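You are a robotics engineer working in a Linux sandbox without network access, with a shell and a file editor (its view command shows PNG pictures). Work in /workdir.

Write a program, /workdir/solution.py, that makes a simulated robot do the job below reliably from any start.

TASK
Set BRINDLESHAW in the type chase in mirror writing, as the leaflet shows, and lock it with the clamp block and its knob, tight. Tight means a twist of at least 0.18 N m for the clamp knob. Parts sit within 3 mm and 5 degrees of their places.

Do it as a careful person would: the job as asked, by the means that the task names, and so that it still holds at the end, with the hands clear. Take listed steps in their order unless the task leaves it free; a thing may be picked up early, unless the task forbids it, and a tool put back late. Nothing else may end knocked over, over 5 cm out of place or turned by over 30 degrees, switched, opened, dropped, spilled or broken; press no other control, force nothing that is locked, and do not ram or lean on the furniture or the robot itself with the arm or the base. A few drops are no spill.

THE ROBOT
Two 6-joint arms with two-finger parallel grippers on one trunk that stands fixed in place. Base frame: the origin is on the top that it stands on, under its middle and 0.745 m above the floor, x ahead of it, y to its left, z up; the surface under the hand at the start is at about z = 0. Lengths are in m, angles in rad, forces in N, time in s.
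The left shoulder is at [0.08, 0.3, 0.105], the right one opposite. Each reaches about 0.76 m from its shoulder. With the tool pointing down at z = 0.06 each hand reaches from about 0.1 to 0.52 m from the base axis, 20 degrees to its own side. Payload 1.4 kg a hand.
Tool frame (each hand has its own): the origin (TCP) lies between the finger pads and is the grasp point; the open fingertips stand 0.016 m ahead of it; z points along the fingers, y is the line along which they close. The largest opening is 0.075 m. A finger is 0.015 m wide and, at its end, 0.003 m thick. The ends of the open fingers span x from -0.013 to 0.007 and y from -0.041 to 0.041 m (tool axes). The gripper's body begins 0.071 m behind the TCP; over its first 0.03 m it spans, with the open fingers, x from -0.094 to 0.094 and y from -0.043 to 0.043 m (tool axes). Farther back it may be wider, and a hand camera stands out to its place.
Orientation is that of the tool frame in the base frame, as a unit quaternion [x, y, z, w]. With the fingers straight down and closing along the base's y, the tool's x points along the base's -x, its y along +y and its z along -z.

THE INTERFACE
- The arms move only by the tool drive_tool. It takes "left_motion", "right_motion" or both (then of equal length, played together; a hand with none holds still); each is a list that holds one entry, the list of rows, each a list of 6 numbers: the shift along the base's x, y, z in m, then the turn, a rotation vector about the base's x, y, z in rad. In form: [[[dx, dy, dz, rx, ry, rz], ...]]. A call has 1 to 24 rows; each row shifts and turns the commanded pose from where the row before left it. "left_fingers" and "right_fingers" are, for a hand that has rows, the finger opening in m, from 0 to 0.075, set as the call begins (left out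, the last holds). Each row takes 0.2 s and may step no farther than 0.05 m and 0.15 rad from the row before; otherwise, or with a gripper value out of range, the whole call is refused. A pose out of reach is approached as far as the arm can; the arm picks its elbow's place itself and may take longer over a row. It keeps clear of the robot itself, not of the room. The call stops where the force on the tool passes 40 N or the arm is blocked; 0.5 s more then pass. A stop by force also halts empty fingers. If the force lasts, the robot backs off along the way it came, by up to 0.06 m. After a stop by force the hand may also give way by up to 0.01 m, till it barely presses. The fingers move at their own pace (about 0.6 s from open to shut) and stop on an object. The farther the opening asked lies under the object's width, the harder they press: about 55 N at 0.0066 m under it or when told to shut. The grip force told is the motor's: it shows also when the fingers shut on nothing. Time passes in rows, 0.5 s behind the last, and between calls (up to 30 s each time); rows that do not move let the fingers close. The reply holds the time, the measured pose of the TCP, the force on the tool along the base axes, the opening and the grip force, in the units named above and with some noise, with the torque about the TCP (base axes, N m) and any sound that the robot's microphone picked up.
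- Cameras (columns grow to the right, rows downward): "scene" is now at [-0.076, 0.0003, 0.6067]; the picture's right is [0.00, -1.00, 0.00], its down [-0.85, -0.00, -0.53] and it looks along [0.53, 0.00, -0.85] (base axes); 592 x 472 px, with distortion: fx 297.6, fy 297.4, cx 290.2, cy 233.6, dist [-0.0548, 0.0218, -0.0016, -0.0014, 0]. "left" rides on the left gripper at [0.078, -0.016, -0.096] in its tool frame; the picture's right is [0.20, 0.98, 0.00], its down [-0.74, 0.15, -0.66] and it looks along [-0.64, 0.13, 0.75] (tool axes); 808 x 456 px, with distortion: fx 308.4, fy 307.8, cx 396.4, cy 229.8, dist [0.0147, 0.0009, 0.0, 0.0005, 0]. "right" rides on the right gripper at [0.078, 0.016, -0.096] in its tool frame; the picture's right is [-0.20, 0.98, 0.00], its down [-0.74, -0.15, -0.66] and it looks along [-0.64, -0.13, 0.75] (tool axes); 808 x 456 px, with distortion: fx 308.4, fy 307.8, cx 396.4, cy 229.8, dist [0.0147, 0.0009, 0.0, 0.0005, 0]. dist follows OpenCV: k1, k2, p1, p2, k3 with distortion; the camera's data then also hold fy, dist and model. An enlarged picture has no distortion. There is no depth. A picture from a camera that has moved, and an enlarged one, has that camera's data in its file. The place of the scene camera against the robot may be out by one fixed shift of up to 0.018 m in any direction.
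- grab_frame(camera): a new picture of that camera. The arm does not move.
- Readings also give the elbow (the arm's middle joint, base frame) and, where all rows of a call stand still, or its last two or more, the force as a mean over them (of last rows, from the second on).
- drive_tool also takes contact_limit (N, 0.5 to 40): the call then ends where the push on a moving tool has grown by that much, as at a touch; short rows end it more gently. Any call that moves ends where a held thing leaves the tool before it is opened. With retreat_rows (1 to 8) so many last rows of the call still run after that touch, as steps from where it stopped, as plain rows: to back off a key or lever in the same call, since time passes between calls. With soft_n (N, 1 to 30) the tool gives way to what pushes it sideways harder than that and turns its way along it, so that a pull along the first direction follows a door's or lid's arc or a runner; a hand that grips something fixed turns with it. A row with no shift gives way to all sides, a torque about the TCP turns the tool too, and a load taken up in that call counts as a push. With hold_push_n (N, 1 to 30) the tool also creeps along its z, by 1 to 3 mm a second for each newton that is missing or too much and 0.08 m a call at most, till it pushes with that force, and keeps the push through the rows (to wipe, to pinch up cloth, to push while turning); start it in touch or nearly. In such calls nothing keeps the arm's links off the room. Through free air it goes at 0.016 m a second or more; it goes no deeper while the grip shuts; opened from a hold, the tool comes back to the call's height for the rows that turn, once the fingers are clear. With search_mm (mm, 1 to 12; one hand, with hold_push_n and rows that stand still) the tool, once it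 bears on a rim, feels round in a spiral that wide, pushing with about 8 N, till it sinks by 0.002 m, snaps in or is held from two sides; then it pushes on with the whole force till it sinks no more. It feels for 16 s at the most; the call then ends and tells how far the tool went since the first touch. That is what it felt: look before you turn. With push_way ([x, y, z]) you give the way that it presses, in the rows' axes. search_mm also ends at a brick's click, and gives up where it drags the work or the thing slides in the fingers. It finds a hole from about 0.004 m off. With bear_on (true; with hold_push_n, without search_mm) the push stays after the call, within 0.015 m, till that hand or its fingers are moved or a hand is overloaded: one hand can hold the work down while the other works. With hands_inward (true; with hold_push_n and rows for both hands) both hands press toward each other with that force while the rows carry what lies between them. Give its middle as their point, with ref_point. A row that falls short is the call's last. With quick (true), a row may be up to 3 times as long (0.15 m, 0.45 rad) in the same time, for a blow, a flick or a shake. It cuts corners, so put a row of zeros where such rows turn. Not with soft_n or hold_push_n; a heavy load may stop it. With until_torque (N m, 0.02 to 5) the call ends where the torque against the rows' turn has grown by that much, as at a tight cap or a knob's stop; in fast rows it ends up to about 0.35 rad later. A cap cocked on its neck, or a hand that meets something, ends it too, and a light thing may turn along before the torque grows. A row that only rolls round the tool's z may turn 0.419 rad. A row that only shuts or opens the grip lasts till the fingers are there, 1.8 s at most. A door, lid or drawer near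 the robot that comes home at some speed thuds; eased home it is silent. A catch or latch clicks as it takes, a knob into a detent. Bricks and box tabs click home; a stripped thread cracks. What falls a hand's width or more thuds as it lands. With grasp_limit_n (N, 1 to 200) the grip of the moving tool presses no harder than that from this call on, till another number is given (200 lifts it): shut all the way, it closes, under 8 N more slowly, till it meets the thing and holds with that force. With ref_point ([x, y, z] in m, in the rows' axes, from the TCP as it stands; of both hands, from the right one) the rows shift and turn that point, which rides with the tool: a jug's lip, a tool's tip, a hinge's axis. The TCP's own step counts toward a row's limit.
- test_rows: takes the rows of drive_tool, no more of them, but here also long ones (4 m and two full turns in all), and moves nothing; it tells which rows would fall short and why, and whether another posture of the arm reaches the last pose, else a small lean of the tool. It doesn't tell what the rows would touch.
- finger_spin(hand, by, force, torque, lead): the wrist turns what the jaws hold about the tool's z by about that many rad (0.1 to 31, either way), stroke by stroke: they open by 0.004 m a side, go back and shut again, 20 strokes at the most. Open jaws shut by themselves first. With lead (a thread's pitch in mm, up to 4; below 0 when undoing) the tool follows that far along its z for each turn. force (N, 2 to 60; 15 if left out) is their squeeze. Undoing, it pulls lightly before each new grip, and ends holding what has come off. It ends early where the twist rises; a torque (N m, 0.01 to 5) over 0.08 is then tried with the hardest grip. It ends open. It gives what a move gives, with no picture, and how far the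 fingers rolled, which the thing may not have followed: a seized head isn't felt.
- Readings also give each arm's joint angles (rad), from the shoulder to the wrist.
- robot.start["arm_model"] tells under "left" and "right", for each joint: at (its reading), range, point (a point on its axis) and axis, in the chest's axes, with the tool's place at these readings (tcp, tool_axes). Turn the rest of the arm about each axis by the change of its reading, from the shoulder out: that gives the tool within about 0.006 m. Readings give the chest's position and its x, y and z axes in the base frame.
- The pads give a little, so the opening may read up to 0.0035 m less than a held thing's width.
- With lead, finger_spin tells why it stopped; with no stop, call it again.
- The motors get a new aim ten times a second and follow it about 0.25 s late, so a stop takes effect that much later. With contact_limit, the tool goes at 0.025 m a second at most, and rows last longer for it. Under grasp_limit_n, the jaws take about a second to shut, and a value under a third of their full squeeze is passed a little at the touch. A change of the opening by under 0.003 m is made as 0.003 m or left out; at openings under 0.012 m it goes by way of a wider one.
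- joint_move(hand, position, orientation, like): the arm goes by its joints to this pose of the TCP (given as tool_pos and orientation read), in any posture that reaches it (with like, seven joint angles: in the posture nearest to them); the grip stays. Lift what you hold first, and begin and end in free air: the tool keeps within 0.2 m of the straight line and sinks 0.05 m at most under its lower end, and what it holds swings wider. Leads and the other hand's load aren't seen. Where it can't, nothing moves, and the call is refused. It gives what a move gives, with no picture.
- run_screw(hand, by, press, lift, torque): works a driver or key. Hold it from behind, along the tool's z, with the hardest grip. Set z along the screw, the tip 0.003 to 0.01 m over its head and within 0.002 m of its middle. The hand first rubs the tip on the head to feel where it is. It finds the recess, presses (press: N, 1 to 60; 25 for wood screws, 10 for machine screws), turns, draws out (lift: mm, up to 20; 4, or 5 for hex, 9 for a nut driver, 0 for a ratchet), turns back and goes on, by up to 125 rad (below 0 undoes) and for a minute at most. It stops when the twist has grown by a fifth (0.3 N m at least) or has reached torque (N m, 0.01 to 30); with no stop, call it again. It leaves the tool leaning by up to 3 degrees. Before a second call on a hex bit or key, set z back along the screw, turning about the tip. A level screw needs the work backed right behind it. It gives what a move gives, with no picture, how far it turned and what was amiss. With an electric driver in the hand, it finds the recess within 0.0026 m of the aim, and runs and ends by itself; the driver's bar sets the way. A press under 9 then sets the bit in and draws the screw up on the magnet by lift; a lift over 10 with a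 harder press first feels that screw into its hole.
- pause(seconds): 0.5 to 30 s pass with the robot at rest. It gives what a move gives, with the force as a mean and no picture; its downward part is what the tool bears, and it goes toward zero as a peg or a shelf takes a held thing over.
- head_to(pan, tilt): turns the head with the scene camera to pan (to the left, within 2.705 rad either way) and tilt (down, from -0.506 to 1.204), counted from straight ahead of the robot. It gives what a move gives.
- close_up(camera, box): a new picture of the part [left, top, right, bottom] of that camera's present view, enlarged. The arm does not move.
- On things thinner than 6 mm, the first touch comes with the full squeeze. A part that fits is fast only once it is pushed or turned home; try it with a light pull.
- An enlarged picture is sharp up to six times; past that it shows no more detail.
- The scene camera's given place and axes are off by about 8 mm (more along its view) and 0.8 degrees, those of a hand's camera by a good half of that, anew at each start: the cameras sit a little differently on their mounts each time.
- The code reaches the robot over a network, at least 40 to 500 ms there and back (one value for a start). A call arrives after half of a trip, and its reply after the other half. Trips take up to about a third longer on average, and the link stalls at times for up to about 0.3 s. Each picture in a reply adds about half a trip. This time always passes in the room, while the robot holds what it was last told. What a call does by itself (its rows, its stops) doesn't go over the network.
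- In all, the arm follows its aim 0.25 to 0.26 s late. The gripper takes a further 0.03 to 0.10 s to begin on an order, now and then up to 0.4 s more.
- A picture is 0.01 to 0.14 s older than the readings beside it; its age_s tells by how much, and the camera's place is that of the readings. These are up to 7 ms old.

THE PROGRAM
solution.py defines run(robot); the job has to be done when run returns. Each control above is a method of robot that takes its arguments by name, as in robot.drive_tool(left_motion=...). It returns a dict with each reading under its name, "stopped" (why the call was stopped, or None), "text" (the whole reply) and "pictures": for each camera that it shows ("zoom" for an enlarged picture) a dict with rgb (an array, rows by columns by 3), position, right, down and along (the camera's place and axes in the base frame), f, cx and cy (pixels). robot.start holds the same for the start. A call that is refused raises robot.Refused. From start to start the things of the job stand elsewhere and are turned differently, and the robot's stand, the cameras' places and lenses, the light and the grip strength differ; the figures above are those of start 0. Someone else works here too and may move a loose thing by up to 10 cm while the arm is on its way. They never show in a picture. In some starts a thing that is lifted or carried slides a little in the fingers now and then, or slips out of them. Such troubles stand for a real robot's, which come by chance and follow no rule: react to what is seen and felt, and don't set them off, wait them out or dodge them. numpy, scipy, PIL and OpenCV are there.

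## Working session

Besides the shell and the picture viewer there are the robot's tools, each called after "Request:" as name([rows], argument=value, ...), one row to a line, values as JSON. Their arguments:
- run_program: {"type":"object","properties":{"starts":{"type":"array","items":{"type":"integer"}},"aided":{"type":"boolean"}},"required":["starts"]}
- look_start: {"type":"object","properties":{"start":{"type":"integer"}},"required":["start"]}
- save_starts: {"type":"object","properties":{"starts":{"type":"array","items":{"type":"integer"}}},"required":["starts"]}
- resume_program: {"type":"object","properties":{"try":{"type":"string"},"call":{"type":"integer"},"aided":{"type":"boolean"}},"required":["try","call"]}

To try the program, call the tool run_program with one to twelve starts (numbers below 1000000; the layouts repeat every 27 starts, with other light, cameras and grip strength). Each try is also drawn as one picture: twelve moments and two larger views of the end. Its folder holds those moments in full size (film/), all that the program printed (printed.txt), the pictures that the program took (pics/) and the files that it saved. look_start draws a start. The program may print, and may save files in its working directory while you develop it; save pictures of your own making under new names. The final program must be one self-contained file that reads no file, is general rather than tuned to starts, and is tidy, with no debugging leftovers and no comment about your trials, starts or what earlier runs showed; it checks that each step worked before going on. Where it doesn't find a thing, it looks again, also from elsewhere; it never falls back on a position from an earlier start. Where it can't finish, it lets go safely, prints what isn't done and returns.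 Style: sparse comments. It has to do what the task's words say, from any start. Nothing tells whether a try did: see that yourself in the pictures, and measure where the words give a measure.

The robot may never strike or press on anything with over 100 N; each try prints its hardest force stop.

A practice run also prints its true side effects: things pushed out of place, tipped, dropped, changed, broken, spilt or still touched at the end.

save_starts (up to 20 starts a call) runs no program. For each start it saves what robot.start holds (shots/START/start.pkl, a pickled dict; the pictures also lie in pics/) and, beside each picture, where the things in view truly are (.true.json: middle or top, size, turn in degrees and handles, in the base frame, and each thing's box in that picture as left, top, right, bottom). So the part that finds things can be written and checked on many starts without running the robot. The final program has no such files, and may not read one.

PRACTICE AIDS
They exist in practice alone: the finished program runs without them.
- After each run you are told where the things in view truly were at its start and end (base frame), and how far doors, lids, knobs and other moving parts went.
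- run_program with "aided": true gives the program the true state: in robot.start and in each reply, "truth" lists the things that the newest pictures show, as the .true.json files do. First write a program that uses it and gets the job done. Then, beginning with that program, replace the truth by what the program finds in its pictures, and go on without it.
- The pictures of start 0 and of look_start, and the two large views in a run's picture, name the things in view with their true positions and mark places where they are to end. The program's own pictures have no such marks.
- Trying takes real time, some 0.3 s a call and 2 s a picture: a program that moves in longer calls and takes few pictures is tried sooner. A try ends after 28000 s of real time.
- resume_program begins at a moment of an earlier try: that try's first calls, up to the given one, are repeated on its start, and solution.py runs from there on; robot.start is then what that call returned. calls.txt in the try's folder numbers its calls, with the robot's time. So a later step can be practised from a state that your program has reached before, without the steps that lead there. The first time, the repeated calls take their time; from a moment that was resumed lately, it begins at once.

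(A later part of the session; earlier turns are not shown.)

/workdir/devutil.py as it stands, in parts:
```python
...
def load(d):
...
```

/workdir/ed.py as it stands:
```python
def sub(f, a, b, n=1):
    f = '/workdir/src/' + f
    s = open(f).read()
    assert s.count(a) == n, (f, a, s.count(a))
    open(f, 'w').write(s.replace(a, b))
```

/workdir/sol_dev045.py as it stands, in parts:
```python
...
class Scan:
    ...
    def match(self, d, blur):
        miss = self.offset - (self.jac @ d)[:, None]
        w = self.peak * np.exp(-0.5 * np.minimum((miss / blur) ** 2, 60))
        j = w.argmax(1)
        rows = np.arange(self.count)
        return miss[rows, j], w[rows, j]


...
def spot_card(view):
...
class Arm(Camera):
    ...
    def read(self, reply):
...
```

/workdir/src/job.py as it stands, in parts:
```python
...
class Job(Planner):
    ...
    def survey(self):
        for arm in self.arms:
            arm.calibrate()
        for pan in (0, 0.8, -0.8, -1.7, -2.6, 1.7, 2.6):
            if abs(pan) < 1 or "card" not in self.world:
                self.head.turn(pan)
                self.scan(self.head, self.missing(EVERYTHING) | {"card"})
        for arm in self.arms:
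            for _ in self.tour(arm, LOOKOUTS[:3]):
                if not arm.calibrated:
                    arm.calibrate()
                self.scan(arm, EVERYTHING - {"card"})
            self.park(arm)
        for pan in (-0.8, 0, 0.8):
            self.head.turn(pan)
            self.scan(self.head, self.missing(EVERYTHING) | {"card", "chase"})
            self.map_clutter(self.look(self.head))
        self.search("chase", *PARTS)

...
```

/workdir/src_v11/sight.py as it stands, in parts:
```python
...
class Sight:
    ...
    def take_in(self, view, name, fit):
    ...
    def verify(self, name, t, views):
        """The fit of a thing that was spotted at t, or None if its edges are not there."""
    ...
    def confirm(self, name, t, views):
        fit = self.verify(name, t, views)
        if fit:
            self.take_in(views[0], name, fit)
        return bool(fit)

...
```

```bash
cd /workdir; cat src/sight.py
```

```text
HALF_TURN = pose(r=(0, 0, math.pi))
TRAY_FLOOR = 4 * MM
SYMMETRIC = "IHSN"
SPOTTERS = {"chase": (spot_chase, 0.13), "block": (spot_block, 0.06), "knob": (spot_knob, 0.045)}
EVERYTHING = {*WIDTH, *SPOTTERS, "card"}
SPOT_ERROR = {"chase": (0.012, 0.005, 0.05), "card": (0.015, 0.015, 0.04), "block": (0.005, 0.004, 0.1),
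              "knob": (0.004, 0.004, 0.08)}
# Height, middle, half length and half width of the stud, the channel, the walls and the base.
CHASE_LEVELS = ((STUD_TOP - 3 * MM, STUD_X, 5 * MM, 5 * MM), (FLOOR, 0, CHANNEL_END, 9 * MM),
                (WALL_TOP, 0, CHASE_END, WALL_OUT + 3 * MM), (FLOOR, 0, CHASE_END, CHASE_SIDE))
# Places that are lighter on a part than on the same part turned by half a turn.
LIGHT_MARKS = {"block": np.column_stack([ring(-HOLE_X, 1.5 * MM, 6), np.full(6, BLOCK[2])]),
               "chase": np.vstack([np.linspace((STUD_X, 0, 0.026), (STUD_X, 0, 0.038), 12),
                                   np.linspace((-0.03, -0.029, FLOOR), (0.03, -0.029, FLOOR), 12)])}


def apart(a, b):
    return np.linalg.norm(a[:2, 3] - b[:2, 3])


def raised(t):
    """Whether a thing stands higher than a tray's floor, that is, in the chase."""
    return t[2, 3] > FLOOR / 2


def askew(t):
    return t[2, 2] < 0.96


def opposed(a, b):
    """Whether a would be nearer to b after half a turn about its own z."""
    return np.trace((inv(a) @ b)[:2, :2]) < 0


class Sight:
    """Finds and follows the things in the pictures of all three cameras."""

    def __init__(self, robot):
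        self.robot, self.world = robot, World()
        self.head = Head(robot, self.world)
        self.arms = [Arm(robot, self.world, hand) for hand in SIDE]
        self.arms[0].other, self.arms[1].other = self.arms[::-1]
        self.row, self.last_seen, self.clutter, self.dropped = {}, {}, [], set()

    def missing(self, names):
        known = [*self.world.things(), *self.row, *(arm.holds for arm in self.arms if arm.holds)]
        return set(names) - {part_of(name) for name in known}

    def remember(self, name, t):
        self.last_seen[part_of(name)] = t @ lying(name) if fallen(name) else t

    def known_as(self, part):
        return next((name for name in self.world.things() if part_of(name) == part), None)

    def parts_in_row(self):
        return {name: self.world["chase"] @ t for name, t in self.row.items()} if "chase" in self.world else {}

    def all_things(self):
        return {**self.world.things(), **self.parts_in_row()}

    def look(self, camera, at=None, size=0.0, card=True):
        view = camera.view(at, size)
        own = HAND - 2 if at is None else 0
        solids = MAST + [s for arm in self.arms for s in arm.solids()[:own if arm is camera else None]]
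        view.hide(grown(solids, 0.012) + (card_solids(self.world["card"]) if card and "card" in self.world else []))
        return view

    def hide_held(self, view):
        for arm in self.arms:
            if arm.holds:
                view.hide(grown(solids_of(arm.holds, arm.tool @ arm.in_hand), 1.5 * MM))

    def covers(self, name):
        """The solids that may cover a thing."""
        w, solids = self.world, []
        if "chase" in w and name != "card":
            solids += [s for part, t in self.parts_in_row().items() for s in solids_of(part, t)]
            if name == "chase":
                solids += [s for part, t in w.things().items() if part != name and raised(t)
                           for s in solids_of(part, t)]
            else:
                solids += solids_of("chase", w["chase"])[1:]
                if not fallen(name):
                    solids.append((w["chase"], (-CHASE_END, -WALL_IN, 0), (CHASE_END, WALL_IN, WALL_TOP)))
        return grown(solids, 0.5 * MM)

    def fit(self, views, name, t, cov, pivot=(0, 0, 0), sides_only=False):
        anchor = self.world["chase"] if name == "chase" and name in self.world else t
        covers = [(inv(anchor) @ frame, low, high) for frame, low, high in self.covers(name)]
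        held = name in (arm.holds for arm in self.arms)
        in_chase = raised(t) and not held and not askew(t)
        for view in views * (not held):
            self.hide_held(view)

        def model(eye):
            e = letter_edges(name, eye, in_chase) if name in WIDTH else edges_of(name, eye)
            if sides_only:
                e = e[np.abs(e[:, 3]) > 0.999]
            return e[~shadowed(e[:, :3] + (eye - e[:, :3]) * 0.004, eye, covers)]
        fit = track(views, model, t, cov, pivot, 60)
        show(name, views, model, fit.pose)
        return fit

    def grounded(self, view, name, t):
        """The pose of a thing that shows at t, moved along the line of sight onto what it stands on."""
        if name in ("chase", "card"):
            return pose((*t[:2, 3], 0), (0, 0, yaw_of(t)))
        size = size_of(name)
        top = view.project(apply(t, (0, 0, size[2])))

        def on(z):
            return pose((*view.on_level(top, z + size[2])[0, :2], z), (0, 0, yaw_of(t)))
        if "chase" in self.world:
            for z, x, along, across in CHASE_LEVELS[name != "knob":]:
                p = apply(inv(self.world["chase"]), on(z)[:3, 3])
                if abs(p[0] - x) < along and abs(p[1]) < across:
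                    return on(z)
        return on(TRAY_FLOOR * (self.wood_around(view, t, max(size) / 2 + 0.01) > 0.5))

    def take_in(self, view, name, fit):
        w, camera = self.world, view.camera
        if name == "card":
            fit = fit._replace(info=np.linalg.solve(np.eye(6) + 100 * fit.info @ w.NOISE, fit.info), pull=np.zeros(6))
        if name == "knob" and name in w:
            w.value[name] = w[name] @ pose(r=(0, 0, yaw_of(inv(w[name]) @ fit.pose)))
            w.loosen(name, [0, 0, 0, 0, 0, 0.1])
        if name not in w or w.surprise(camera, name, fit) > 40:
            note("NEW" if name not in w else f"MOVED {w.surprise(camera, name, fit):.0f}", name)
            if name in w and camera in self.arms:
                w.loosen((camera.name, "offset"), 0.2 * Arm.OFFSET[1])
            w.forget(self.known_as(part_of(name)))
            w.put(name, self.grounded(view, name, fit.pose), standing(0.05, 0.3))
            if (fallen(name) or fit.pose[2, 2] < 0.99) and w.surprise(camera, name, fit) > 40:
                note("ASKEW", name, round(w.surprise(camera, name, fit)), rotvec(fit.pose) * 57.3, fit.pose[:3, 3] * 1e3)
                if camera is self.head:
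                    return
                w.put(name, fit.pose, np.repeat((0.05, 0.3), 3))
        w.observe(camera, name, fit)
        self.remember(name, w[name])
        check(camera, name, w)

    def follow(self, name, views, slack=0.0):
        """Refines a thing's pose, if the views show it about where it is believed to be, give or take slack along x."""
        w, camera = self.world, views[0].camera
        cov = 2 * w.seen_from(camera, w[name], name)[1] + np.diag([slack ** 2, 0, 0, 0, 0, 0])
        fit = self.fit(views, name, w[name], cov)
        note("follow", name, round(fit.support, 2), round(fit.ends, 2), fit.count, difference(w[name], fit.pose, np.zeros(3)) * U)
        if name == "chase" and fit.ends < 0.42:
            fit = self.fit(views, name, w[name], cov, sides_only=True)
            note("SIDES ONLY", round(fit.support, 2))
        if fit.support < 0.52 or fit.count < 24:
            return False
        self.take_in(views[0], name, fit)
        return True

    def verify(self, name, t, views):
        """The fit of a thing that was spotted at t, or None if its edges are not there."""
        camera, t = views[0].camera, self.grounded(views[0], name, t)
        cov = self.world.seen_from(camera, t)[1]
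        along, across, turn = SPOT_ERROR.get(name, (0.001, 0.001, 0.06))
        ray = apply(inv(t), camera.eye[:3, 3])
        ray = np.r_[ray / ray[2], 0, 0, 0]
        cov = np.diag([along ** 2, across ** 2, 1e-7, cov[3, 3], cov[4, 4], turn ** 2]) + cov[2, 2] * np.outer(ray, ray)
        if name == "chase" and self.row and opposed(t, self.last_seen[name]):
            t, cov = t @ HALF_TURN, cov * np.outer(*[(-1, -1, 1, -1, -1, 1)] * 2)
        fit = self.fit(views, name, t, cov)
        if name in LIGHT_MARKS and fit.support > 0.4 and not (name == "chase" and self.row):
            contrast = self.mark_contrast(views, name, fit.pose)
            note("contrast", round(float(contrast), 2))
            if abs(contrast) < 0.2:
                return None
            if contrast < 0:
                fit = self.fit(views, name, fit.pose @ HALF_TURN, np.diag(np.diag(cov)) / 4)
        note("verify", camera.name, name, round(fit.support, 2), round(fit.ends, 2), fit.count, difference(t, fit.pose, np.zeros(3)) * U)
        return fit if fit.support > (0.55 if name in WIDTH else 0.6) and fit.ends > 0.42 and fit.count >= 24 else None

    def confirm(self, name, t, views):
        fit = self.verify(name, t, views)
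        if fit:
            self.take_in(views[0], name, fit)
        return bool(fit)

    @staticmethod
    def mark_contrast(views, name, t):
        """Above zero if a part lies the way round that t has it."""
        points = np.array([apply(t, LIGHT_MARKS[name]), apply(t @ HALF_TURN, LIGHT_MARKS[name])])
        for view in views:
            rgb, seen = view.colours(points)
            if seen.all(0).sum() >= 6:
                light = np.log(rgb[:, seen.all(0), 0] + 20)
                return (light[0] - light[1]).mean()
        return 0.0

    @staticmethod
    def wood_around(view, t, radius):
        rgb, seen = view.colours(apply(t, np.column_stack([ring(0, radius, 36), np.zeros(36)]))[None])
        return ((rgb[..., 0] > 1.45 * rgb[..., 2]) & seen).sum() / max(seen.sum(), 1)

    def read_letters(self, view, middle, half, wanted):
        """Takes in the wanted letters that stand around a point and tells which these are."""
        w, eye, fits, overruled = self.world, view.eye, {}, set()
        found = read_type(view, TRAY_FLOOR, middle, half)
        turns = [np.exp(1j * yaw_of(t)) for score, ((letter, t), *_) in found
                 if score > 0.6 and letter not in SYMMETRIC + "C"]
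        for score, readings in found:
            at = self.grounded(view, *readings[0])
            if not wanted & dict(readings).keys() or any(apart(at, t) < 0.007 for t in self.parts_in_row().values()):
                continue
            tries = []
            for letter, t in readings:
                if letter in SYMMETRIC:
                    if letter not in self.last_seen and not turns:
                        break
                    if opposed(t, self.last_seen.get(letter, pose(r=(0, 0, np.angle(sum(turns)))))):
                        t = t @ HALF_TURN
                fit = self.verify(letter, t, [view])
                if fit:
                    tries.append((fit.support, letter, fit))
            if not tries:
                continue
            _, letter, fit = max(tries)
            rivals = {other for other, t in w.things().items() if apart(at, t) < 0.015} - {letter, "chase"}
            doubts = bool(rivals) + (letter in w and apart(w[letter], at) > 0.05)
            # A good fit from close by overrules what was read from afar.
            sure = np.linalg.norm((eye - at)[:3, 3]) < 0.22 and fit.support > 0.68 and rivals <= set(WIDTH)
            if letter in wanted - {*self.row, *fits} and (sure or not doubts or doubts == 1 and score > 0.7):
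                fits[letter] = fit
                overruled |= rivals if sure else set()
        for letter, fit in fits.items():
            self.take_in(view, letter, fit._replace(pose=view.eye @ inv(eye) @ fit.pose))
        for letter in overruled - set(fits):
            note("OVERRULED", letter)
            w.forget(letter)
        return set(fits)

    def best_lie(self, view, starts, shift, tilt, turn):
        """(score, name, fit) for the best of some guesses (name, pose of the body's middle) at how a part lies."""
        found = []
        for name, middle in starts:
            ray = apply(inv(middle), view.eye[:3, 3])
            ray = np.r_[3 * shift * ray / np.linalg.norm(ray), 0, 0, 0]
            cov = np.diag([shift, shift, shift, tilt, tilt, turn]) ** 2 + np.outer(ray, ray)
            fit = self.fit([view], name, middle @ pose(-body_middle(name)), cov, body_middle(name))
            # The lie that is believed so far is given up only for a clearly better one.
            kept = name in self.world and (inv(self.world[name]) @ fit.pose)[0, 0] > 0.9
            found.append((fit.count * (fit.support - 0.5) + 3 * kept - 5 * (fit.pose[2, 2] < 0.99), name, fit))
        return max(found, key=lambda f: f[0])

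    def box_lie(self, view, part, at):
        """The name and the pose in which a letter or the block best fits a view."""
        found = []
        for tilts, spread in (([(0, 0)], 0.025), (ring(0, 0.45, 5), 0.15)):
            for lies in ("02", "4135"):
                rough = [(part + lies[0], pose(at, (*tilt, 0)) @ pose(r=(0, 0, k * math.pi / 6)))
                         for k in range(12) for tilt in tilts]
                _, name, fit = self.best_lie(view, rough, 3 * MM, spread, 0.18)
                fine = [(part + lie, fit.pose @ pose(body_middle(name), (0, 0, k * math.pi / 2)))
                        for lie in lies for k in range(4)]
                found.append(self.best_lie(view, fine, 0.8 * MM, 0.015, 0.03))
            _, name, fit = max(found, key=lambda f: f[0])
            if fit.support > 0.75:
                break
        t = fit.pose @ lying(name)
        if part in SYMMETRIC and opposed(t, self.last_seen[part]):
            t = t @ HALF_TURN
        name = max((part + lie for lie in "012345"), key=lambda name: (t @ inv(lying(name)))[2, 2])
        return name, t @ inv(lying(name))

    def knob_lie(self, view, at):
        """The knob may stand either way up, lie on its rim, or lean on its neck or on something else."""
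        def tilted(*lies):
            return [(name, pose(at, (0, 0, k * math.pi / 6)) @ pose(r=(0, -tilt, 0)))
                    for k in range(12) for name, tilt in lies]
        kept = pose(at, (0, 0, yaw_of(self.world["knob4"]) if "knob4" in self.world else 0))
        starts = tilted(("knob1", 0), ("knob1", KNOB_PROP)) + [("knob4", kept), ("knob5", kept)]
        found = [self.best_lie(view, starts, 3 * MM, 0.03, 0.18)]
        if found[0][2].support < 0.66:
            starts = tilted(("knob1", -0.6), ("knob4", 0.5), ("knob5", 0.4))
            found.append(self.best_lie(view, starts, 3 * MM, 0.15, 0.18))
        _, name, fit = max(found, key=lambda f: f[0])
        return name, fit.pose

    def find_fallen(self, camera, part, at):
        """Looks for a part that may lie any way up around a point, and tells the name it then goes by."""
        view, known = self.look(camera, at, 0.035 + size_of(part)[0] / 2), self.known_as(part)
        may_stand = part in WIDTH and not (known and askew(self.world[known]))
        if may_stand and part in self.read_letters(view, at, 0.02, set(WIDTH)):
            return part
        name, t = self.knob_lie(view, at) if part == "knob" else self.box_lie(view, part, at)
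        name = name.rstrip("5")
        fit = self.fit([view], name, t, np.diag([0.5 * MM] * 3 + [0.01, 0.01, 0.08 if name == "knob" else 0.01]) ** 2)
        note("FALLEN", camera.name, name, round(fit.support, 2), fit.count, t[:3, 3] * 1e3, rotvec(t) * 57.3)
        taken = any(apart(t, there) < 0.011 for other, there in self.all_things().items()
                    if other in WIDTH and other != part)
        if taken or fit.support < (0.6 if part == "knob" else 0.66) or fit.count < 40:
            return None
        self.take_in(view, name, fit)
        return name

    def scan(self, camera, wanted):
        """Looks for things all over a camera's view and tells which of them it saw."""
        view, seen = self.look(camera, card="card" not in wanted), set()
        if "card" in wanted:
            if camera is self.head and any(self.confirm("card", t, [view]) for _, t in spot_card(view)):
                seen.add("card")
            if "card" in self.world:
                view.hide(card_solids(self.world["card"]))
        for name, (spot, size) in SPOTTERS.items():
            if name in wanted - self.dropped and any(self.confirm(name, t, [self.look(camera, t[:3, 3], size), view])
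                                                     for _, t in spot(view)[:2]):
                seen.add(name)
        if wanted & set(WIDTH):
            for middle, half in spot_warm(view)[:5]:
                seen |= self.read_letters(self.look(camera, middle, half + 0.015), middle, half, wanted - seen)
        view.hide(grown([s for name, t in self.all_things().items() if name in WIDTH
                         for s in solids_of(name, t)], 3 * MM))
        for part in self.missing(wanted - {"chase", "card"}) & self.last_seen.keys():
            spot = SPOTTERS[part][0] if part in SPOTTERS else spot_brass
            if any(self.find_fallen(camera, part, apply(t, (0, 0, 0.015))) for _, t in spot(view)):
                seen.add(part)
        if "chase" in self.world and any(raised(t) for name, t in self.world.things().items() if part_of(name) in seen):
            self.follow("chase", [view])
        return seen

    def sight_held(self, arm, view, scales=(1, 3, 6)):
        """Refines where the held part sits in the hand; False if it is not seen there."""
        name, t, across, best = arm.holds, arm.tool @ arm.in_hand, abs(arm.in_hand[1, 1]) < 0.5, 0.45
        view = copy(view)
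        view.hidden = finger_mask(view, arm.tool, arm.opening)
        for scale in takewhile(lambda _: best < 0.65, scales):
            spread = np.array([0.8 * MM * scale, 0.5 * MM, 0.8 * MM * scale, 0.01, 0.03 * scale, 0.01])
            if name == "knob":
                spread[[1, 3, 5]] = spread[0], spread[4], 0.1
            elif across:
                spread = spread[[1, 0, 2, 4, 3, 5]]
            fit = self.fit([view], name, t, np.diag(spread) ** 2, (0, 0, 0.017))
            note("held", name, scale, round(fit.support, 2), fit.count, difference(t, fit.pose, np.zeros(3)) * U)
            if fit.support > best + 0.01 * (scale - 1) and fit.count >= 20:
                best, arm.in_hand = fit.support, inv(arm.tool) @ fit.pose
        return best > 0.45
```

```bash
cd /workdir; ls runs/047_start261/fit_00{05,16,50,55}_card*; python3 - <<'EOF'
import cv2, numpy as np, glob
fs=[sorted(glob.glob(f'runs/047_start261/fit_{n:04d}_card_0.jpg'))[0] for n in (5,16,50,55)]
ims=[cv2.imread(f) for f in fs]
cv2.imwrite('v/card261.png',np.vstack([np.hstack(ims[:2]),np.hstack(ims[2:])]))
EOF
grep -A1 -E "MOVED [0-9]+ card" runs/04[0-7]_start*/notes.txt | cut -c1-130; sed -n '/^def spot_card/,/^def [a-z_]*(/p' src/find.py; grep -n -A14 "^def card_solids" src/*.py | cut -d- -f3- | head -30; grep -n -A14 "^def card_edges" src/*.py | cut -d- -f3- | head -30
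```

```text
runs/047_start261/fit_0005_card_0.jpg
runs/047_start261/fit_0016_card_0.jpg
runs/047_start261/fit_0050_card_0.jpg
runs/047_start261/fit_0055_card_0.jpg
runs/040_start149/notes.txt:17 MOVED 47 card
runs/040_start149/notes.txt-18 reset aim True [-0.2 -0.2  0.3 -0.1 -0.0 -0.2]
--
runs/040_start149/notes.txt:56 MOVED 71 card
runs/040_start149/notes.txt-56    truth card [-12.7  -1.4   0.1   0.3] 
--
runs/043_start219/notes.txt:61 MOVED 61 card
runs/043_start219/notes.txt-62 contrast 0.67
--
runs/044_start222/notes.txt:14 MOVED 66 card
runs/044_start222/notes.txt-15 verify scene knob 0.25 0.24 164 [-0.7  1.2 -0.1 -0.0 -0.0  3.2]
--
runs/044_start222/notes.txt:70 MOVED 87 card
runs/044_start222/notes.txt-71 contrast -0.81
--
runs/045_start243/notes.txt:14 MOVED 154 card
runs/045_start243/notes.txt-17 verify scene card 0.91 0.99 76 [-0.5  3.3 -4.6  0.0  0.0 -1.0]
--
runs/045_start243/notes.txt:57 MOVED 62 card
runs/045_start243/notes.txt-58 contrast -0.67
--
runs/045_start251/notes.txt:18 MOVED 42 card
runs/045_start251/notes.txt-19 verify scene T 0.83 0.89 110 [ 1.3 -0.9  1.5 -0.0  0.1 -1.5]
--
runs/045_start251/notes.txt:61 MOVED 60 card
runs/045_start251/notes.txt-62 contrast -0.57
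--
runs/045_start252/notes.txt:17 MOVED 44 card
runs/045_start252/notes.txt-17    truth card [-20.3  23.2   0.0  -0.6] 
--
runs/045_start252/notes.txt:56 MOVED 57 card
runs/045_start252/notes.txt-56    truth card [-16.4  -1.5   0.1   2.4] 
--
runs/047_start261/notes.txt:55 MOVED 2391 card
runs/047_start261/notes.txt-55    truth card [  2.7 107.3  -0.0  95.5] WRONG
def spot_card(view):
    light = cv2.morphologyEx(view.rgb.min(2), cv2.MORPH_CLOSE, np.ones((15, 15)))
    white = max(np.percentile(light[view.hidden < 0.5], 97), 140)
    light = np.clip((light / white - 0.68) / 0.14, 0, 1) * (1 - view.hidden) + 0.4 * view.hidden
    rim = np.array([(u, 0, v) for u in np.linspace(-1, 1, 9) for v in np.linspace(-1, 1, 7) if 1 in (abs(u), abs(v))])
    half = np.array([CARD_WIDTH, 0, CARD_SLANT]) / 2
    rng = np.random.default_rng(0)
    bearing, far = rng.uniform(-math.pi, math.pi, 20000), rng.uniform(0.35, 0.85, 20000)
    tries = np.column_stack([far * np.cos(bearing), far * np.sin(bearing), bearing + rng.uniform(-2.4, -0.7, 20000)])
    for margin in (0.03, 0.02, 0.015, 0.01, 0.007, 0.005):
        p = apply(CARD_FACE, np.vstack([rim * (half - margin), rim * (half + margin)]) + (0, 0, half[2]))
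        xy = (p[:, 0] + 1j * p[:, 1]) * np.exp(1j * tries[:, 2:]) + tries[:, :1] + 1j * tries[:, 1:2]
        uv = view.project(np.stack([xy.real, xy.imag, np.broadcast_to(p[:, 2], xy.shape)], -1))
        value = np.where(view.inside(uv), view.sample(uv, light), 0.4)
        score = value[:, :len(rim)].mean(1) - value[:, len(rim):].mean(1)
        best = tries[np.argsort(-score)[:40]]
        tries = np.repeat(best, 60, 0) + rng.standard_normal((2400, 3)) * margin * np.array([0.6, 0.6, 3])
    return [(score.max(), pose((*best[0, :2], 0), (0, 0, best[0, 2])))] if score.max() > 0.3 else []


def spot_warm(view):
src/solids.py:23:def card_solids(t):
    return [(t @ CARD_FACE, (-CARD_WIDTH / 2, 0, 0), (CARD_WIDTH / 2, 0.05, CARD_SLANT)),
            (t, (-CARD_WIDTH / 2, 0, 0), (CARD_WIDTH / 2, CARD_FOOT, 0.19))]


def arm_solids(hand, q, opening):
    frames = chain(hand, q)
    side = opening / 2
    return [(frames[k], low, high) for k, low, high in LINKS] + [
        (frames[6], (-0.062, -side - 0.034, -0.08), (0.007, side + 0.034, -0.035)),
        (frames[6], (-0.04, -side - 0.016, -0.035), (0.007, side + 0.016, -0.008)),
        (frames[6], (-0.018, -side - 0.007, -0.008), (0.007, side + 0.007, 0.016))]


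def grown(solids, by):
src/models.py:259:def card_edges(eye):
    unit = np.array([(-0.5, 0, 0), (-0.5, 0, 1), (0.5, 0, 1), (0.5, 0, 0)])
    corners = apply(CARD_FACE, unit * (CARD_WIDTH, 0, CARD_SLANT))
    return np.vstack([edge(a, b, 0.01, DARKER) for a, b in zip(corners, np.roll(corners, -1, 0))])


def edges_of(name, eye):
    if fallen(name):
        return fallen_edges(name, eye)
    return {"block": block_edges, "knob": knob_edges, "chase": chase_edges, "card": card_edges}[name](eye)


# A finger in the tool frame, y counted outward from its pad.
TIP = 15.5 * MM
FINGER_HULLS = np.array([
```

View /workdir/v/card261.png

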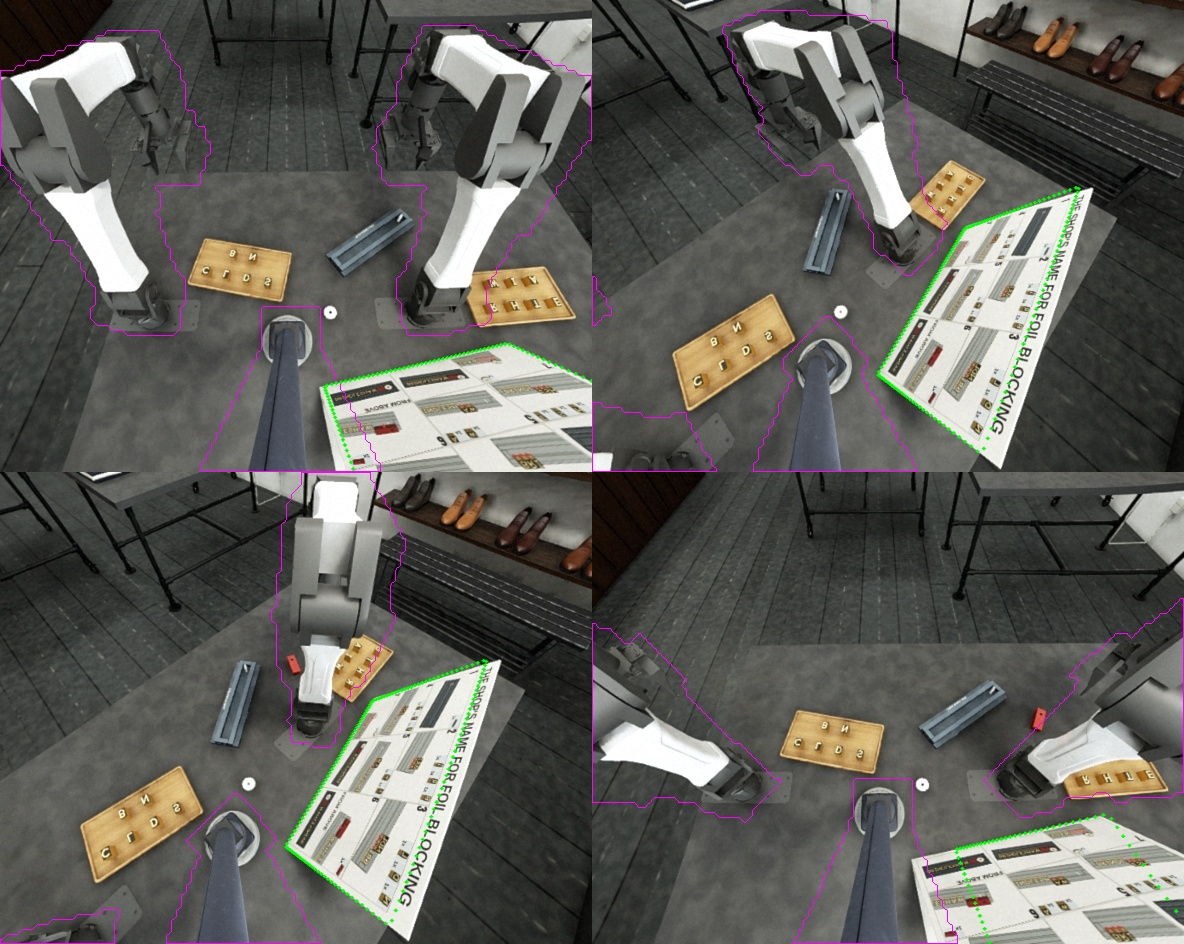

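```bash
cd /workdir; python3 - <<'EOF'
import glob,re
for f in sorted(glob.glob('runs/04[3-7]_start*/notes.txt')):
    L=open(f).read().split('\n'); ev=[]
    for k,l in enumerate(L):
        m=re.match(r'(\d+) verify scene card (\S+) (\S+) (\d+)',l)
        if m:
            s,e,c=float(m[2]),float(m[3]),int(m[4])
            ok=s>0.6 and e>0.42 and c>=24
            tr=[x for x in L[k+1:k+3] if 'truth card' in x]
            err=''
            if tr:
                v=[float(x) for x in re.findall(r'-?\d+\.\d',tr[0].split('card')[1])]
                if max(abs(v[0]),abs(v[1]))>30 or abs(v[3])>6: err='!%d,%d,%d'%(v[0],v[1],v[3])
            ev.append(('%d'%(s*c) if ok else '(%d)'%(s*c))+err)
    st=int(f.split('start')[1].split('/')[0])
    print(st%27,' '.join(ev),end=' | ')
EOF
```

```text
1 107 68 72 72 99 83 | 3 109 80 88 88 108 92 | 5 109 71 71 70 103 90 | 8 109 65 56 84 96 64 | 11 97 69 87 105 110 72 | 14 115 63 90 95 90 63 | 16 82 63 89 97 | 19 105 78 86 95 113 78 | 21 103 70 69 83 102 71 | 23 122 68 77 77 103 77 | 26 89 40 58 85 90 41 | 2 76 45 60 109 (86) 48 | 4 118 84 78 98 105 85 | 5 108 71 70 70 106 91 | 6 86 63 71 96 102 68 | 7 90 77 56 56 116 116 | 9 96 61 63 87 113 61 | 12 68 60 93 95 | 13 50 51 (84) 84 | 15 112 71 80 80 97 84 | 16 79 34 63 88 96 | 23 121 70 77 76 105 76 | 26 89 40 62 89 100 40 | 2 76 45 59 109 113 48 | 13 51 51 103 98 | 26 89 41 56 85 90 41 | 0 88 73 69 69 115 103 | 1 111 62 66 67 (84) 82 | 3 118 67 73 72 93 79 | 4 111 78 73 84 108 70 | 5 107 64 69 68 105 82 | 6 89 50 63 80 90 51 | 7 90 75 51 50 100 102 | 8 111 75 65 89 108 75 | 9 95 74 75 115 115 81 | 11 95 54 58 83 93 54 | 7 89 76 50 50 100 102 | 12 59 48 45 112 95 | 13 54 57 95 91 | 14 132 78 116 110 115 78 | 13 54 57 108 93 | 15 109 55 62 62 96 82 | 16 86 54 67 116 116 57 | 17 111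 76 86 87 112 92 | 18 51 112 110 35!2,107,95 | 19 105 78 93 105 113 82 | 
```

```bash
cd /workdir; cat > p207.py <<'EOF'
from ed import sub
sub('sight.py','''            if camera is self.head and any(self.confirm("card", t, [view]) for _, t in spot_card(view)):
                seen.add("card")
''','''            if camera is self.head:
                self.sight_card(view)
''')
sub('sight.py','''    def scan(self, camera, wanted):
''','''    def sight_card(self, view):
        """One corner of the leaflet may be taken for another, so only the fuller views of it count."""
        for _, t in spot_card(view):
            fit = self.verify("card", t, [view])
            if fit and fit.count * fit.support > 0.7 * self.card_seen:
                self.card_seen = max(self.card_seen, fit.count * fit.support)
                self.take_in(view, "card", fit)

    def scan(self, camera, wanted):
''')
sub('sight.py','''        self.row, self.last_seen, self.clutter, self.dropped = {}, {}, [], set()
''','''        self.row, self.last_seen, self.clutter, self.dropped, self.card_seen = {}, {}, [], set(), 0
''')
sub('job.py','''            if abs(pan) < 1 or "card" not in self.world:
''','''            if abs(pan) < 1 or self.card_seen < 60:
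''')
EOF
python3 p207.py; python3 - <<'EOF'
exec(open('dev.py').read())
last=None
for n,name,args,r in load('runs/047_start259'):
    for t in r.get('truth') or []:
        if 'block' in t['name'] and (t['centre'],t['yaw'])!=last:
            last=(t['centre'],t['yaw']); print(n,name,last, r.get('right_tool_pos'))
    if n>585: break
EOF
cat src/plan.py
```

```text
0 start ([0.408, -0.015, 0.011], 142.0) [0.399, -0.2955, 0.1188]
564 drive_tool ([0.353, -0.013, 0.011], 149.0) [0.4038, -0.0048, 0.0463]
584 drive_tool ([0.353, -0.012, 0.011], 149.0) [0.3478, -0.003, 0.0311]
585 drive_tool ([0.353, -0.012, 0.058], 149.0) [0.3485, -0.0039, 0.0799]


GRIP_LOW = 11.9 * MM
CARRY = 0.054
FINGER_SIDE = np.vstack([np.linspace(a, b, 25) for a, b in (((7, 0, -8), (7, 0, 16)), ((7, 0, 16), (-5.3, 0, 16)),
                                                             ((-5.3, 0, 16), (-25, 0, -8)))]) * MM
# Turn about the part's z, lean about the closing line, and how little that way of holding is liked.
SETTING_GRIPS = ((0, 0, 0), (0, -0.18, 0.1), (0, 0.2, 0.3), (0, -0.35, 0.3), (0, 0.4, 1.5),
                 (math.pi, -0.35, 0.6), (math.pi, -0.2, 1.2))
BLOCK_GRIPS = (*SETTING_GRIPS, (math.pi, 0, 1.2), (math.pi, 0.2, 1.3), (math.pi, 0.4, 1.5))
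KNOB_LEANS = (0, -0.3, 0.3)
# The hand leans this far to take a fallen part, and as far the other way to put it down; its weight does the rest.
RIGHTING, STEEPEST = 0.63, 0.7
MOVING_GRIPS = tuple((turn, lean, cost) for turn in np.arange(4) * math.pi / 2
                     for lean, cost in ((0, 0.3), (-0.35, 0.65), (0.3, 0.6), (-0.58, 1.5), (-0.66, 1.7)))


def finger_reach(t, top):
    """The fingers' lowest point in a part's frame, and from where to where along x they reach below top."""
    p = apply(t, FINGER_SIDE)
    low = p[p[:, 2] < max(top, p[:, 2].min() + MM)]
    return p[:, 2].min(), low[:, 0].min(), low[:, 0].max()


@lru_cache(None)
def grasp(name, turn, lean, setting, depth=0.0):
    """The tool in a part's frame. For setting, the fingers keep clear of the part's neighbour in the row."""
    t = pose(r=rot((0, 0, turn * setting)) @ rot((math.pi, 0, 0)) @ rot((0, lean, 0)))
    t[2, 3] = (GRIP_LOW if setting else size_of(name)[2] - depth) - finger_reach(t, 0)[0]
    _, back, front = finger_reach(t, min(size_of(name)[2], SHOULDER))
    if name != "knob" or lean:
        t[0, 3] = -(back + front) / 2
    if setting:
        t[0, 3] = min(t[0, 3], size_of(name)[0] / 2 - front - 1.3 * MM)
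    return t if setting else pose(r=(0, 0, turn)) @ t


def knob_grasp(turn, lean):
    return grasp("knob", turn, lean, False, KNOB_H - KNOB_NECK)


def righting_grasp(name, turn):
    t = pose(r=rot((0, 0, turn)) @ rot((math.pi, 0, 0)) @ rot((0, -RIGHTING * math.cos(turn), 0)))
    t[2, 3] = max(size_of(name)[2] / 2 - 6 * MM, 2.5 * MM) - finger_reach(t, 0)[0]
    t[0, 3] = -apply(t, (0, 0, TIP))[0] - 2 * MM
    return t


def put_down(name, g):
    """The name of a part held by the grip g once it is put down, and the tool in the frame that it comes to rest in."""
    size, square = size_of(name), abs(g[2, 1]) < 0.3
    if square and fallen(name) and g[0, 2] < -0.45:
        tip, lie = max(math.asin(g[0, 2]) - RIGHTING, -math.pi / 2), int(name[-1])
        g = pose((size[2] / 2, 0, 0), (0, tip, 0)) @ pose((size[0] / 2, 0, 0)) @ g
        return (part_of(name) + "1", g) if lie == 4 else (part_of(name), pose(r=(0, 0, -lie * math.pi / 2)) @ g)
    if square and g[2, 2] < -math.cos(STEEPEST):
        return name, g
    upright = rot(np.cross((0, 0, 1), g[:3, 2]) / np.sinc(math.acos(-g[2, 2]) / math.pi))
    return name, pose((0, 0, np.abs(upright[2]) @ size / 2), upright) @ lift(-size[2] / 2) @ g


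def grips(name, setting):
    if name == "knob":
        return [(knob_grasp(turn, lean), abs(lean)) for turn in np.arange(24) * math.pi / 12
                for lean in (*KNOB_LEANS, -0.55, 0.55)]
    if setting:
        return [(grasp(name, turn, lean, True), cost)
                for turn, lean, cost in (BLOCK_GRIPS if name == "block" else SETTING_GRIPS)]
    depths = [(20 * MM if name == "knob1" else 13 * MM, 0)]
    if fallen(name) and part_of(name) in WIDTH:
        # A fallen letter is taken by its top, above the rim of a tray.
        depths = [(5.5 * MM, 0), (4 * MM, 0.4)]
    found = [(g, cost + more) for turn, lean, cost in MOVING_GRIPS for depth, more in depths
             if width_in(name, g := grasp(name, turn, lean, False, depth)) < 0.04]
    ends = (-0.022, 0.022) if size_of(name)[0] > 0.05 else ()
    return found + [(pose((x, 0, 0)) @ g, cost + 0.5) for g, cost in found for x in ends]


def edge_grips(name, t):
    """Grips from above for a letter or the block that has come to rest on an edge."""
    heading = round(math.atan2(t[2, 1], t[2, 0]) / (math.pi / 2)) * math.pi / 2
    middle = pose(size_of(name) * (0, 0, 0.5), rot((0, 0, heading)) @ rot((0, 0.72, 0)))
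    found = [(middle @ pose(r=rot((0, 0, turn)) @ rot((math.pi, 0, 0)) @ rot((0, lean, 0))) @ lift(depth - TIP),
              cost + more) for turn, lean, cost in MOVING_GRIPS
             for depth, more in ((3 * MM, 0.3), (-8 * MM, 1.5 + 10 * abs(math.sin(turn))))]
    return [(g, cost) for g, cost in found if width_in(name, g) < 0.04]


def rolled(angle):
    return lift(TIP) @ pose(r=(angle, 0, 0)) @ lift(-TIP)


def swayed(choices):
    """The same grips with the hand tilted sideways about its fingertips, as it has to be near the foot of an arm."""
    return [(g @ rolled(angle), cost + 1) for g, cost in choices for angle in (-0.36, -0.2, 0.2, 0.36)]


def width_in(name, g):
    return 2 * KNOB_R if name == "knob" else np.abs(g[:3, 1]) @ (size_of(name) - (0, 0, 2 * MM))


def cheapest(ways):
    return sorted(ways, key=lambda way: way[0])


def carried(t):
    return lift(max(CARRY - t[2, 3], 0.035)) @ t


def perch(hand, heading, radius=0.2, z=0.155):
    a = SIDE[hand] * heading
    return pose((0.06 + radius * math.cos(a), 0.3 * SIDE[hand] + radius * math.sin(a), z),
                rot((0, 0, a)) @ rot((0, math.pi, 0)))


class Planner(Sight):
    """Chooses grips, places and ways that the arms can take without touching anything."""

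    def __init__(self, robot):
        super().__init__(robot)
        self.rng = np.random.default_rng(0)

    def fixtures(self):
        return MAST + (card_solids(self.world["card"]) if "card" in self.world else [])

    def clearance(self, arm, q, opening, solids):
        return min(distance(points_of(arm.solids(q, opening)[1:]), solids), arm.leeway(q, opening) + 0.012)

    def rest(self, arm):
        """Joints at which an arm is out of the other's way."""
        choices = [arm.joints(perch(arm.name, heading)) for heading in (0.9, 1.3, 0.5, 0.1)]
        return next((q for q in choices if self.clearance(arm, q, 0.04, self.fixtures()) > 0.03), choices[-1])

    def strain(self, arm, t):
        """How near a tool pose takes an arm to its limits: 0 with room to spare, None beyond them."""
        q = arm.joints(t)
        room = min((q - Q_LOW).min(), (Q_HIGH - q).min(), (q[2] - 0.45) / 2)
        return None if room < 0.06 else max(0.25 - room, 0) * 4 + max(0.8 - q[2], 0) * 5

    def brushes(self, arm, t, tool, opening):
        """Whether a hand that leans far over to the part at t would touch the top, a tray or another thing."""
        things = [s for name, there in self.all_things().items() if apart(t, there) > 0.008
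                  for s in solids_of(name, there)]
        points = np.vstack([points_of(things), *[(*xy, 0.012) for xy in self.clutter]])
        return (tool[2, 2] > -math.cos(STEEPEST)
                or distance(points, arm.solids(arm.joints(tool), opening)[HAND - 2:]) < 0.007)

    def effort(self, arm, t, g, solids, opening):
        """The cost of holding a part at t by the grip g and of lifting it from there, or None if it cannot be done."""
        tools = [t @ g, carried(t) @ g]
        strains = [self.strain(arm, tool) for tool in tools]
        if None in strains or tools[0][2, 2] > -math.cos(0.5) and self.brushes(arm, t, tools[0], opening):
            return None
        room = min(self.clearance(arm, arm.joints(tool), opening, solids) for tool in tools)
        if room < 0.008:
            return None
        # Near its own body, the robot may refuse the small moves with which the tool is settled.
        leeway = min(arm.leeway(arm.joints(tool), opening) for tool in tools)
        return max(strains) + 25 * max(0.045 - room, 0) + 100 * max(0.02 - room, 0) + 150 * max(0.018 - leeway, 0)

    def surroundings(self, arm):
        return self.fixtures() + arm.other.solids(self.rest(arm.other), 0.04)

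    def can_reach(self, arm, t, room):
        return (self.strain(arm, t) is not None
                and self.clearance(arm, arm.joints(t), 0.075, self.surroundings(arm)) > room)

    def neighbours(self, name):
        return [s for other, t in self.all_things().items() if other != name for s in solids_of(other, t)]

    def crowding(self, arm, name, t, g):
        """A cost for open fingers that would come down askew, or on or near other things."""
        tool, width = t @ g, width_in(name, g)
        tips = [apply(tool, FINGER_SIDE + (0, s * (width / 2 + y), 0)) for s in (1, -1) for y in (0.003, 0.01, 0.017)]
        roots = points_of(arm.solids(arm.joints(tool), width + 0.016)[-3:-1])
        room = min(distance(np.vstack([*tips, roots]), self.neighbours(name)), np.min(tips, (0, 1))[2])
        return 1000 * max(0.0015 - room, 0) + 4 * abs(tool[2, 1])

    def ways_to_hold(self, name, t, setting):
        """(cost, arm, grip) for all that can take a part at t, the cheapest first."""
        found, choices = [], grips(name, setting)
        if not setting and part_of(name) != "knob":
            choices += edge_grips(name, t) if t[2, 2] < 0.9 else swayed(choices)
        for arm in self.arms:
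            solids = self.surroundings(arm)
            for g, cost in choices:
                effort = self.effort(arm, t, g, solids, width_in(name, g) + 0.016)
                if effort is not None:
                    found.append((cost + effort, arm, g))
        return cheapest(found)

    def arc(self, arm, at, g):
        """(cost, first, last): the headings between which an arm can best turn the knob at a place, clockwise."""
        solids, step, best = self.surroundings(arm), math.pi / 18, None
        efforts = [self.effort(arm, pose(at, (0, 0, -k * step)), g, solids, 0.045) for k in range(36)]
        for k in range(36):
            span = list(takewhile(lambda effort: effort is not None, (efforts[(k + j) % 36] for j in range(14))))
            for n in range(4, len(span) + 1):
                way = max(span[:n]) + 2.5 / (n - 1), -k * step, -(k + n - 1) * step
                best = min(best or way, way)
        return best

    def spots(self, name, near):
        """Free places on the top, the nearest to a point first."""
        things = [*self.world.things().values(), *(foot[0] for foot in FEET)]
        hull = cv2.convexHull(np.float32([t[:2, 3] for t in things] + self.clutter))
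        solids = self.neighbours(name) + MAST + grown(FEET, 0.015)
        grid = np.stack(np.meshgrid(np.arange(-0.1, 0.5, 0.02), np.arange(-0.6, 0.61, 0.02)), -1).reshape(-1, 2)
        room = 0.03 + size_of(name)[0] / 2
        for xy in grid[np.argsort(np.linalg.norm(grid - near, axis=1))]:
            if (cv2.pointPolygonTest(hull, tuple(map(float, xy)), True) > 0.01
                    and distance(np.array([(*xy, 0.01)]), solids) > room
                    and all(np.linalg.norm(xy - at) > room for at in self.clutter)):
                yield xy

    def relay(self, name, arm, g, onward, near):
        """(cost, pose) of a place where an arm can put a part down for one of the onward ways to take it up."""
        solids = {a: self.surroundings(a) for a in self.arms}
        opening, best = max(width_in(name, g) + 0.016, 0.04), None
        for count, xy in enumerate(self.spots(name, near)):
            for yaw in np.arange(12) * math.pi / 6:
                t = pose((*xy, 0), (0, 0, yaw))
                if self.strain(arm, t @ g) is None:
                    continue
                for cost, taker, h in onward:
                    if self.strain(taker, t @ h) is None or best and cost > best[0]:
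                        continue
                    efforts = [self.effort(a, t, grip, solids[a], opening) for a, grip in ((arm, g), (taker, h))]
                    if None not in efforts:
                        total = cost + sum(efforts) + self.crowding(taker, name, t, h) + np.linalg.norm(xy - near)
                        best = min(best or (total, t), (total, t), key=lambda b: b[0])
            if best and best[0] < onward[0][0] + 0.25 + 0.005 * count:
                break
        return best

    def path(self, arm, a, b):
        """Joint steps from a to b on which the tool does not sag."""
        ends = [forward(arm.name, q + arm.error) for q in (a, b)]
        steps = []
        for s in np.linspace(0, 1, int(np.abs(b - a).max() / 0.07) + 2)[1:]:
            q = a + s * (b - a)
            t = forward(arm.name, q + arm.error)
            level = inverse(arm.name, lift(max(ends[0][2, 3] + s * (ends[1] - ends[0])[2, 3] - t[2, 3], 0)) @ t)
            if np.abs(level - arm.error - q).max() < 0.5:
                q = np.clip(level - arm.error, np.minimum(Q_LOW + 0.02, q), np.maximum(Q_HIGH - 0.02, q))
            steps.append(q)
        return steps

    def waypoints(self, arm, goal):
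        """Random joints with the tool high and pointing down, in turn near an end of a way and anywhere between."""
        for k in range(1500):
            if k % 3:
                spread = self.rng.uniform(0.05, 0.4) * np.array([1, 0.5, 0.7, 0.7, 0.7, 2])
                q = self.rng.normal((arm.q, goal)[k % 3 - 1], spread)
            else:
                q = inverse(arm.name, perch(arm.name, 0, *self.rng.uniform((0.12, 0.09), (0.4, 0.16))))
                q[0] = self.rng.uniform(min(arm.q[0], goal[0]) - 0.6, max(arm.q[0], goal[0]) + 0.6)
                q[5] = self.rng.uniform(-1.9, 1.9)
            t = forward(arm.name, q + arm.error)
            if (Q_LOW + 0.06 < q).all() and (q < Q_HIGH - 0.06).all() and t[2, 3] > 0.09 and t[2, 2] < -0.85:
                yield q

    def route(self, arm, goal, opening):
        """Joint steps to the goal: straight if that is free, otherwise by two trees that grow from both ends."""
        solids = self.fixtures() + arm.other.solids()
        rooms = [(end, self.clearance(arm, end, opening, solids) - 0.002) for end in (arm.q, goal)]

        def free(q):
            """Less room will do near an end of the way that has less."""
            need = min(0.025, *(room + 0.01 * max(np.abs(q - end).max() - 0.5, 0) for end, room in rooms))
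            return self.clearance(arm, q, opening, solids) > need

        def free_steps(a, b):
            return list(takewhile(free, self.path(arm, a, b)))

        def joined(a, b):
            return len(free_steps(a, b)) == len(self.path(arm, a, b))
        ways, stops = [[[arm.q]], [[goal]]], [arm.q, goal] if joined(arm.q, goal) else None
        for k, q in enumerate(takewhile(lambda _: not stops, self.waypoints(arm, goal))):
            ends = []
            for tree in ways[::1 - 2 * (k % 2)]:
                way = min(tree, key=lambda way: np.linalg.norm((way[-1] - q) * (1, 1, 1, 1, 1, 0.4)))
                steps = free_steps(way[-1], q)
                if not steps:
                    break
                tree.append(way + steps[-1:])
                ends.append(tree[-1])
                if len(ends) == 2 and np.abs(steps[-1] - q).max() < 1e-3:
                    first, second = ends[::1 - 2 * (k % 2)]
                    stops = first + second[-2::-1]
                q = steps[-1]
        if not stops:
            raise Trouble(f"no free way for the {arm.name} arm")
        steps, k = [], 0
        while k < len(stops) - 1:
            j = next(j for j in range(len(stops) - 1, k, -1) if j == k + 1 or joined(stops[k], stops[j]))
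            steps, k = steps + self.path(arm, stops[k], stops[j]), j
        note("route", arm.name, len(stops) - 2, len(steps), [round(r, 3) for _, r in rooms].__repr__())
        return steps
```

```bash
cd /workdir; ./build.sh plan.py job.py; cp solution.py sol_dev048.py; rm -rf src_v12; cp -r src src_v12
```

```text
(no output)
```

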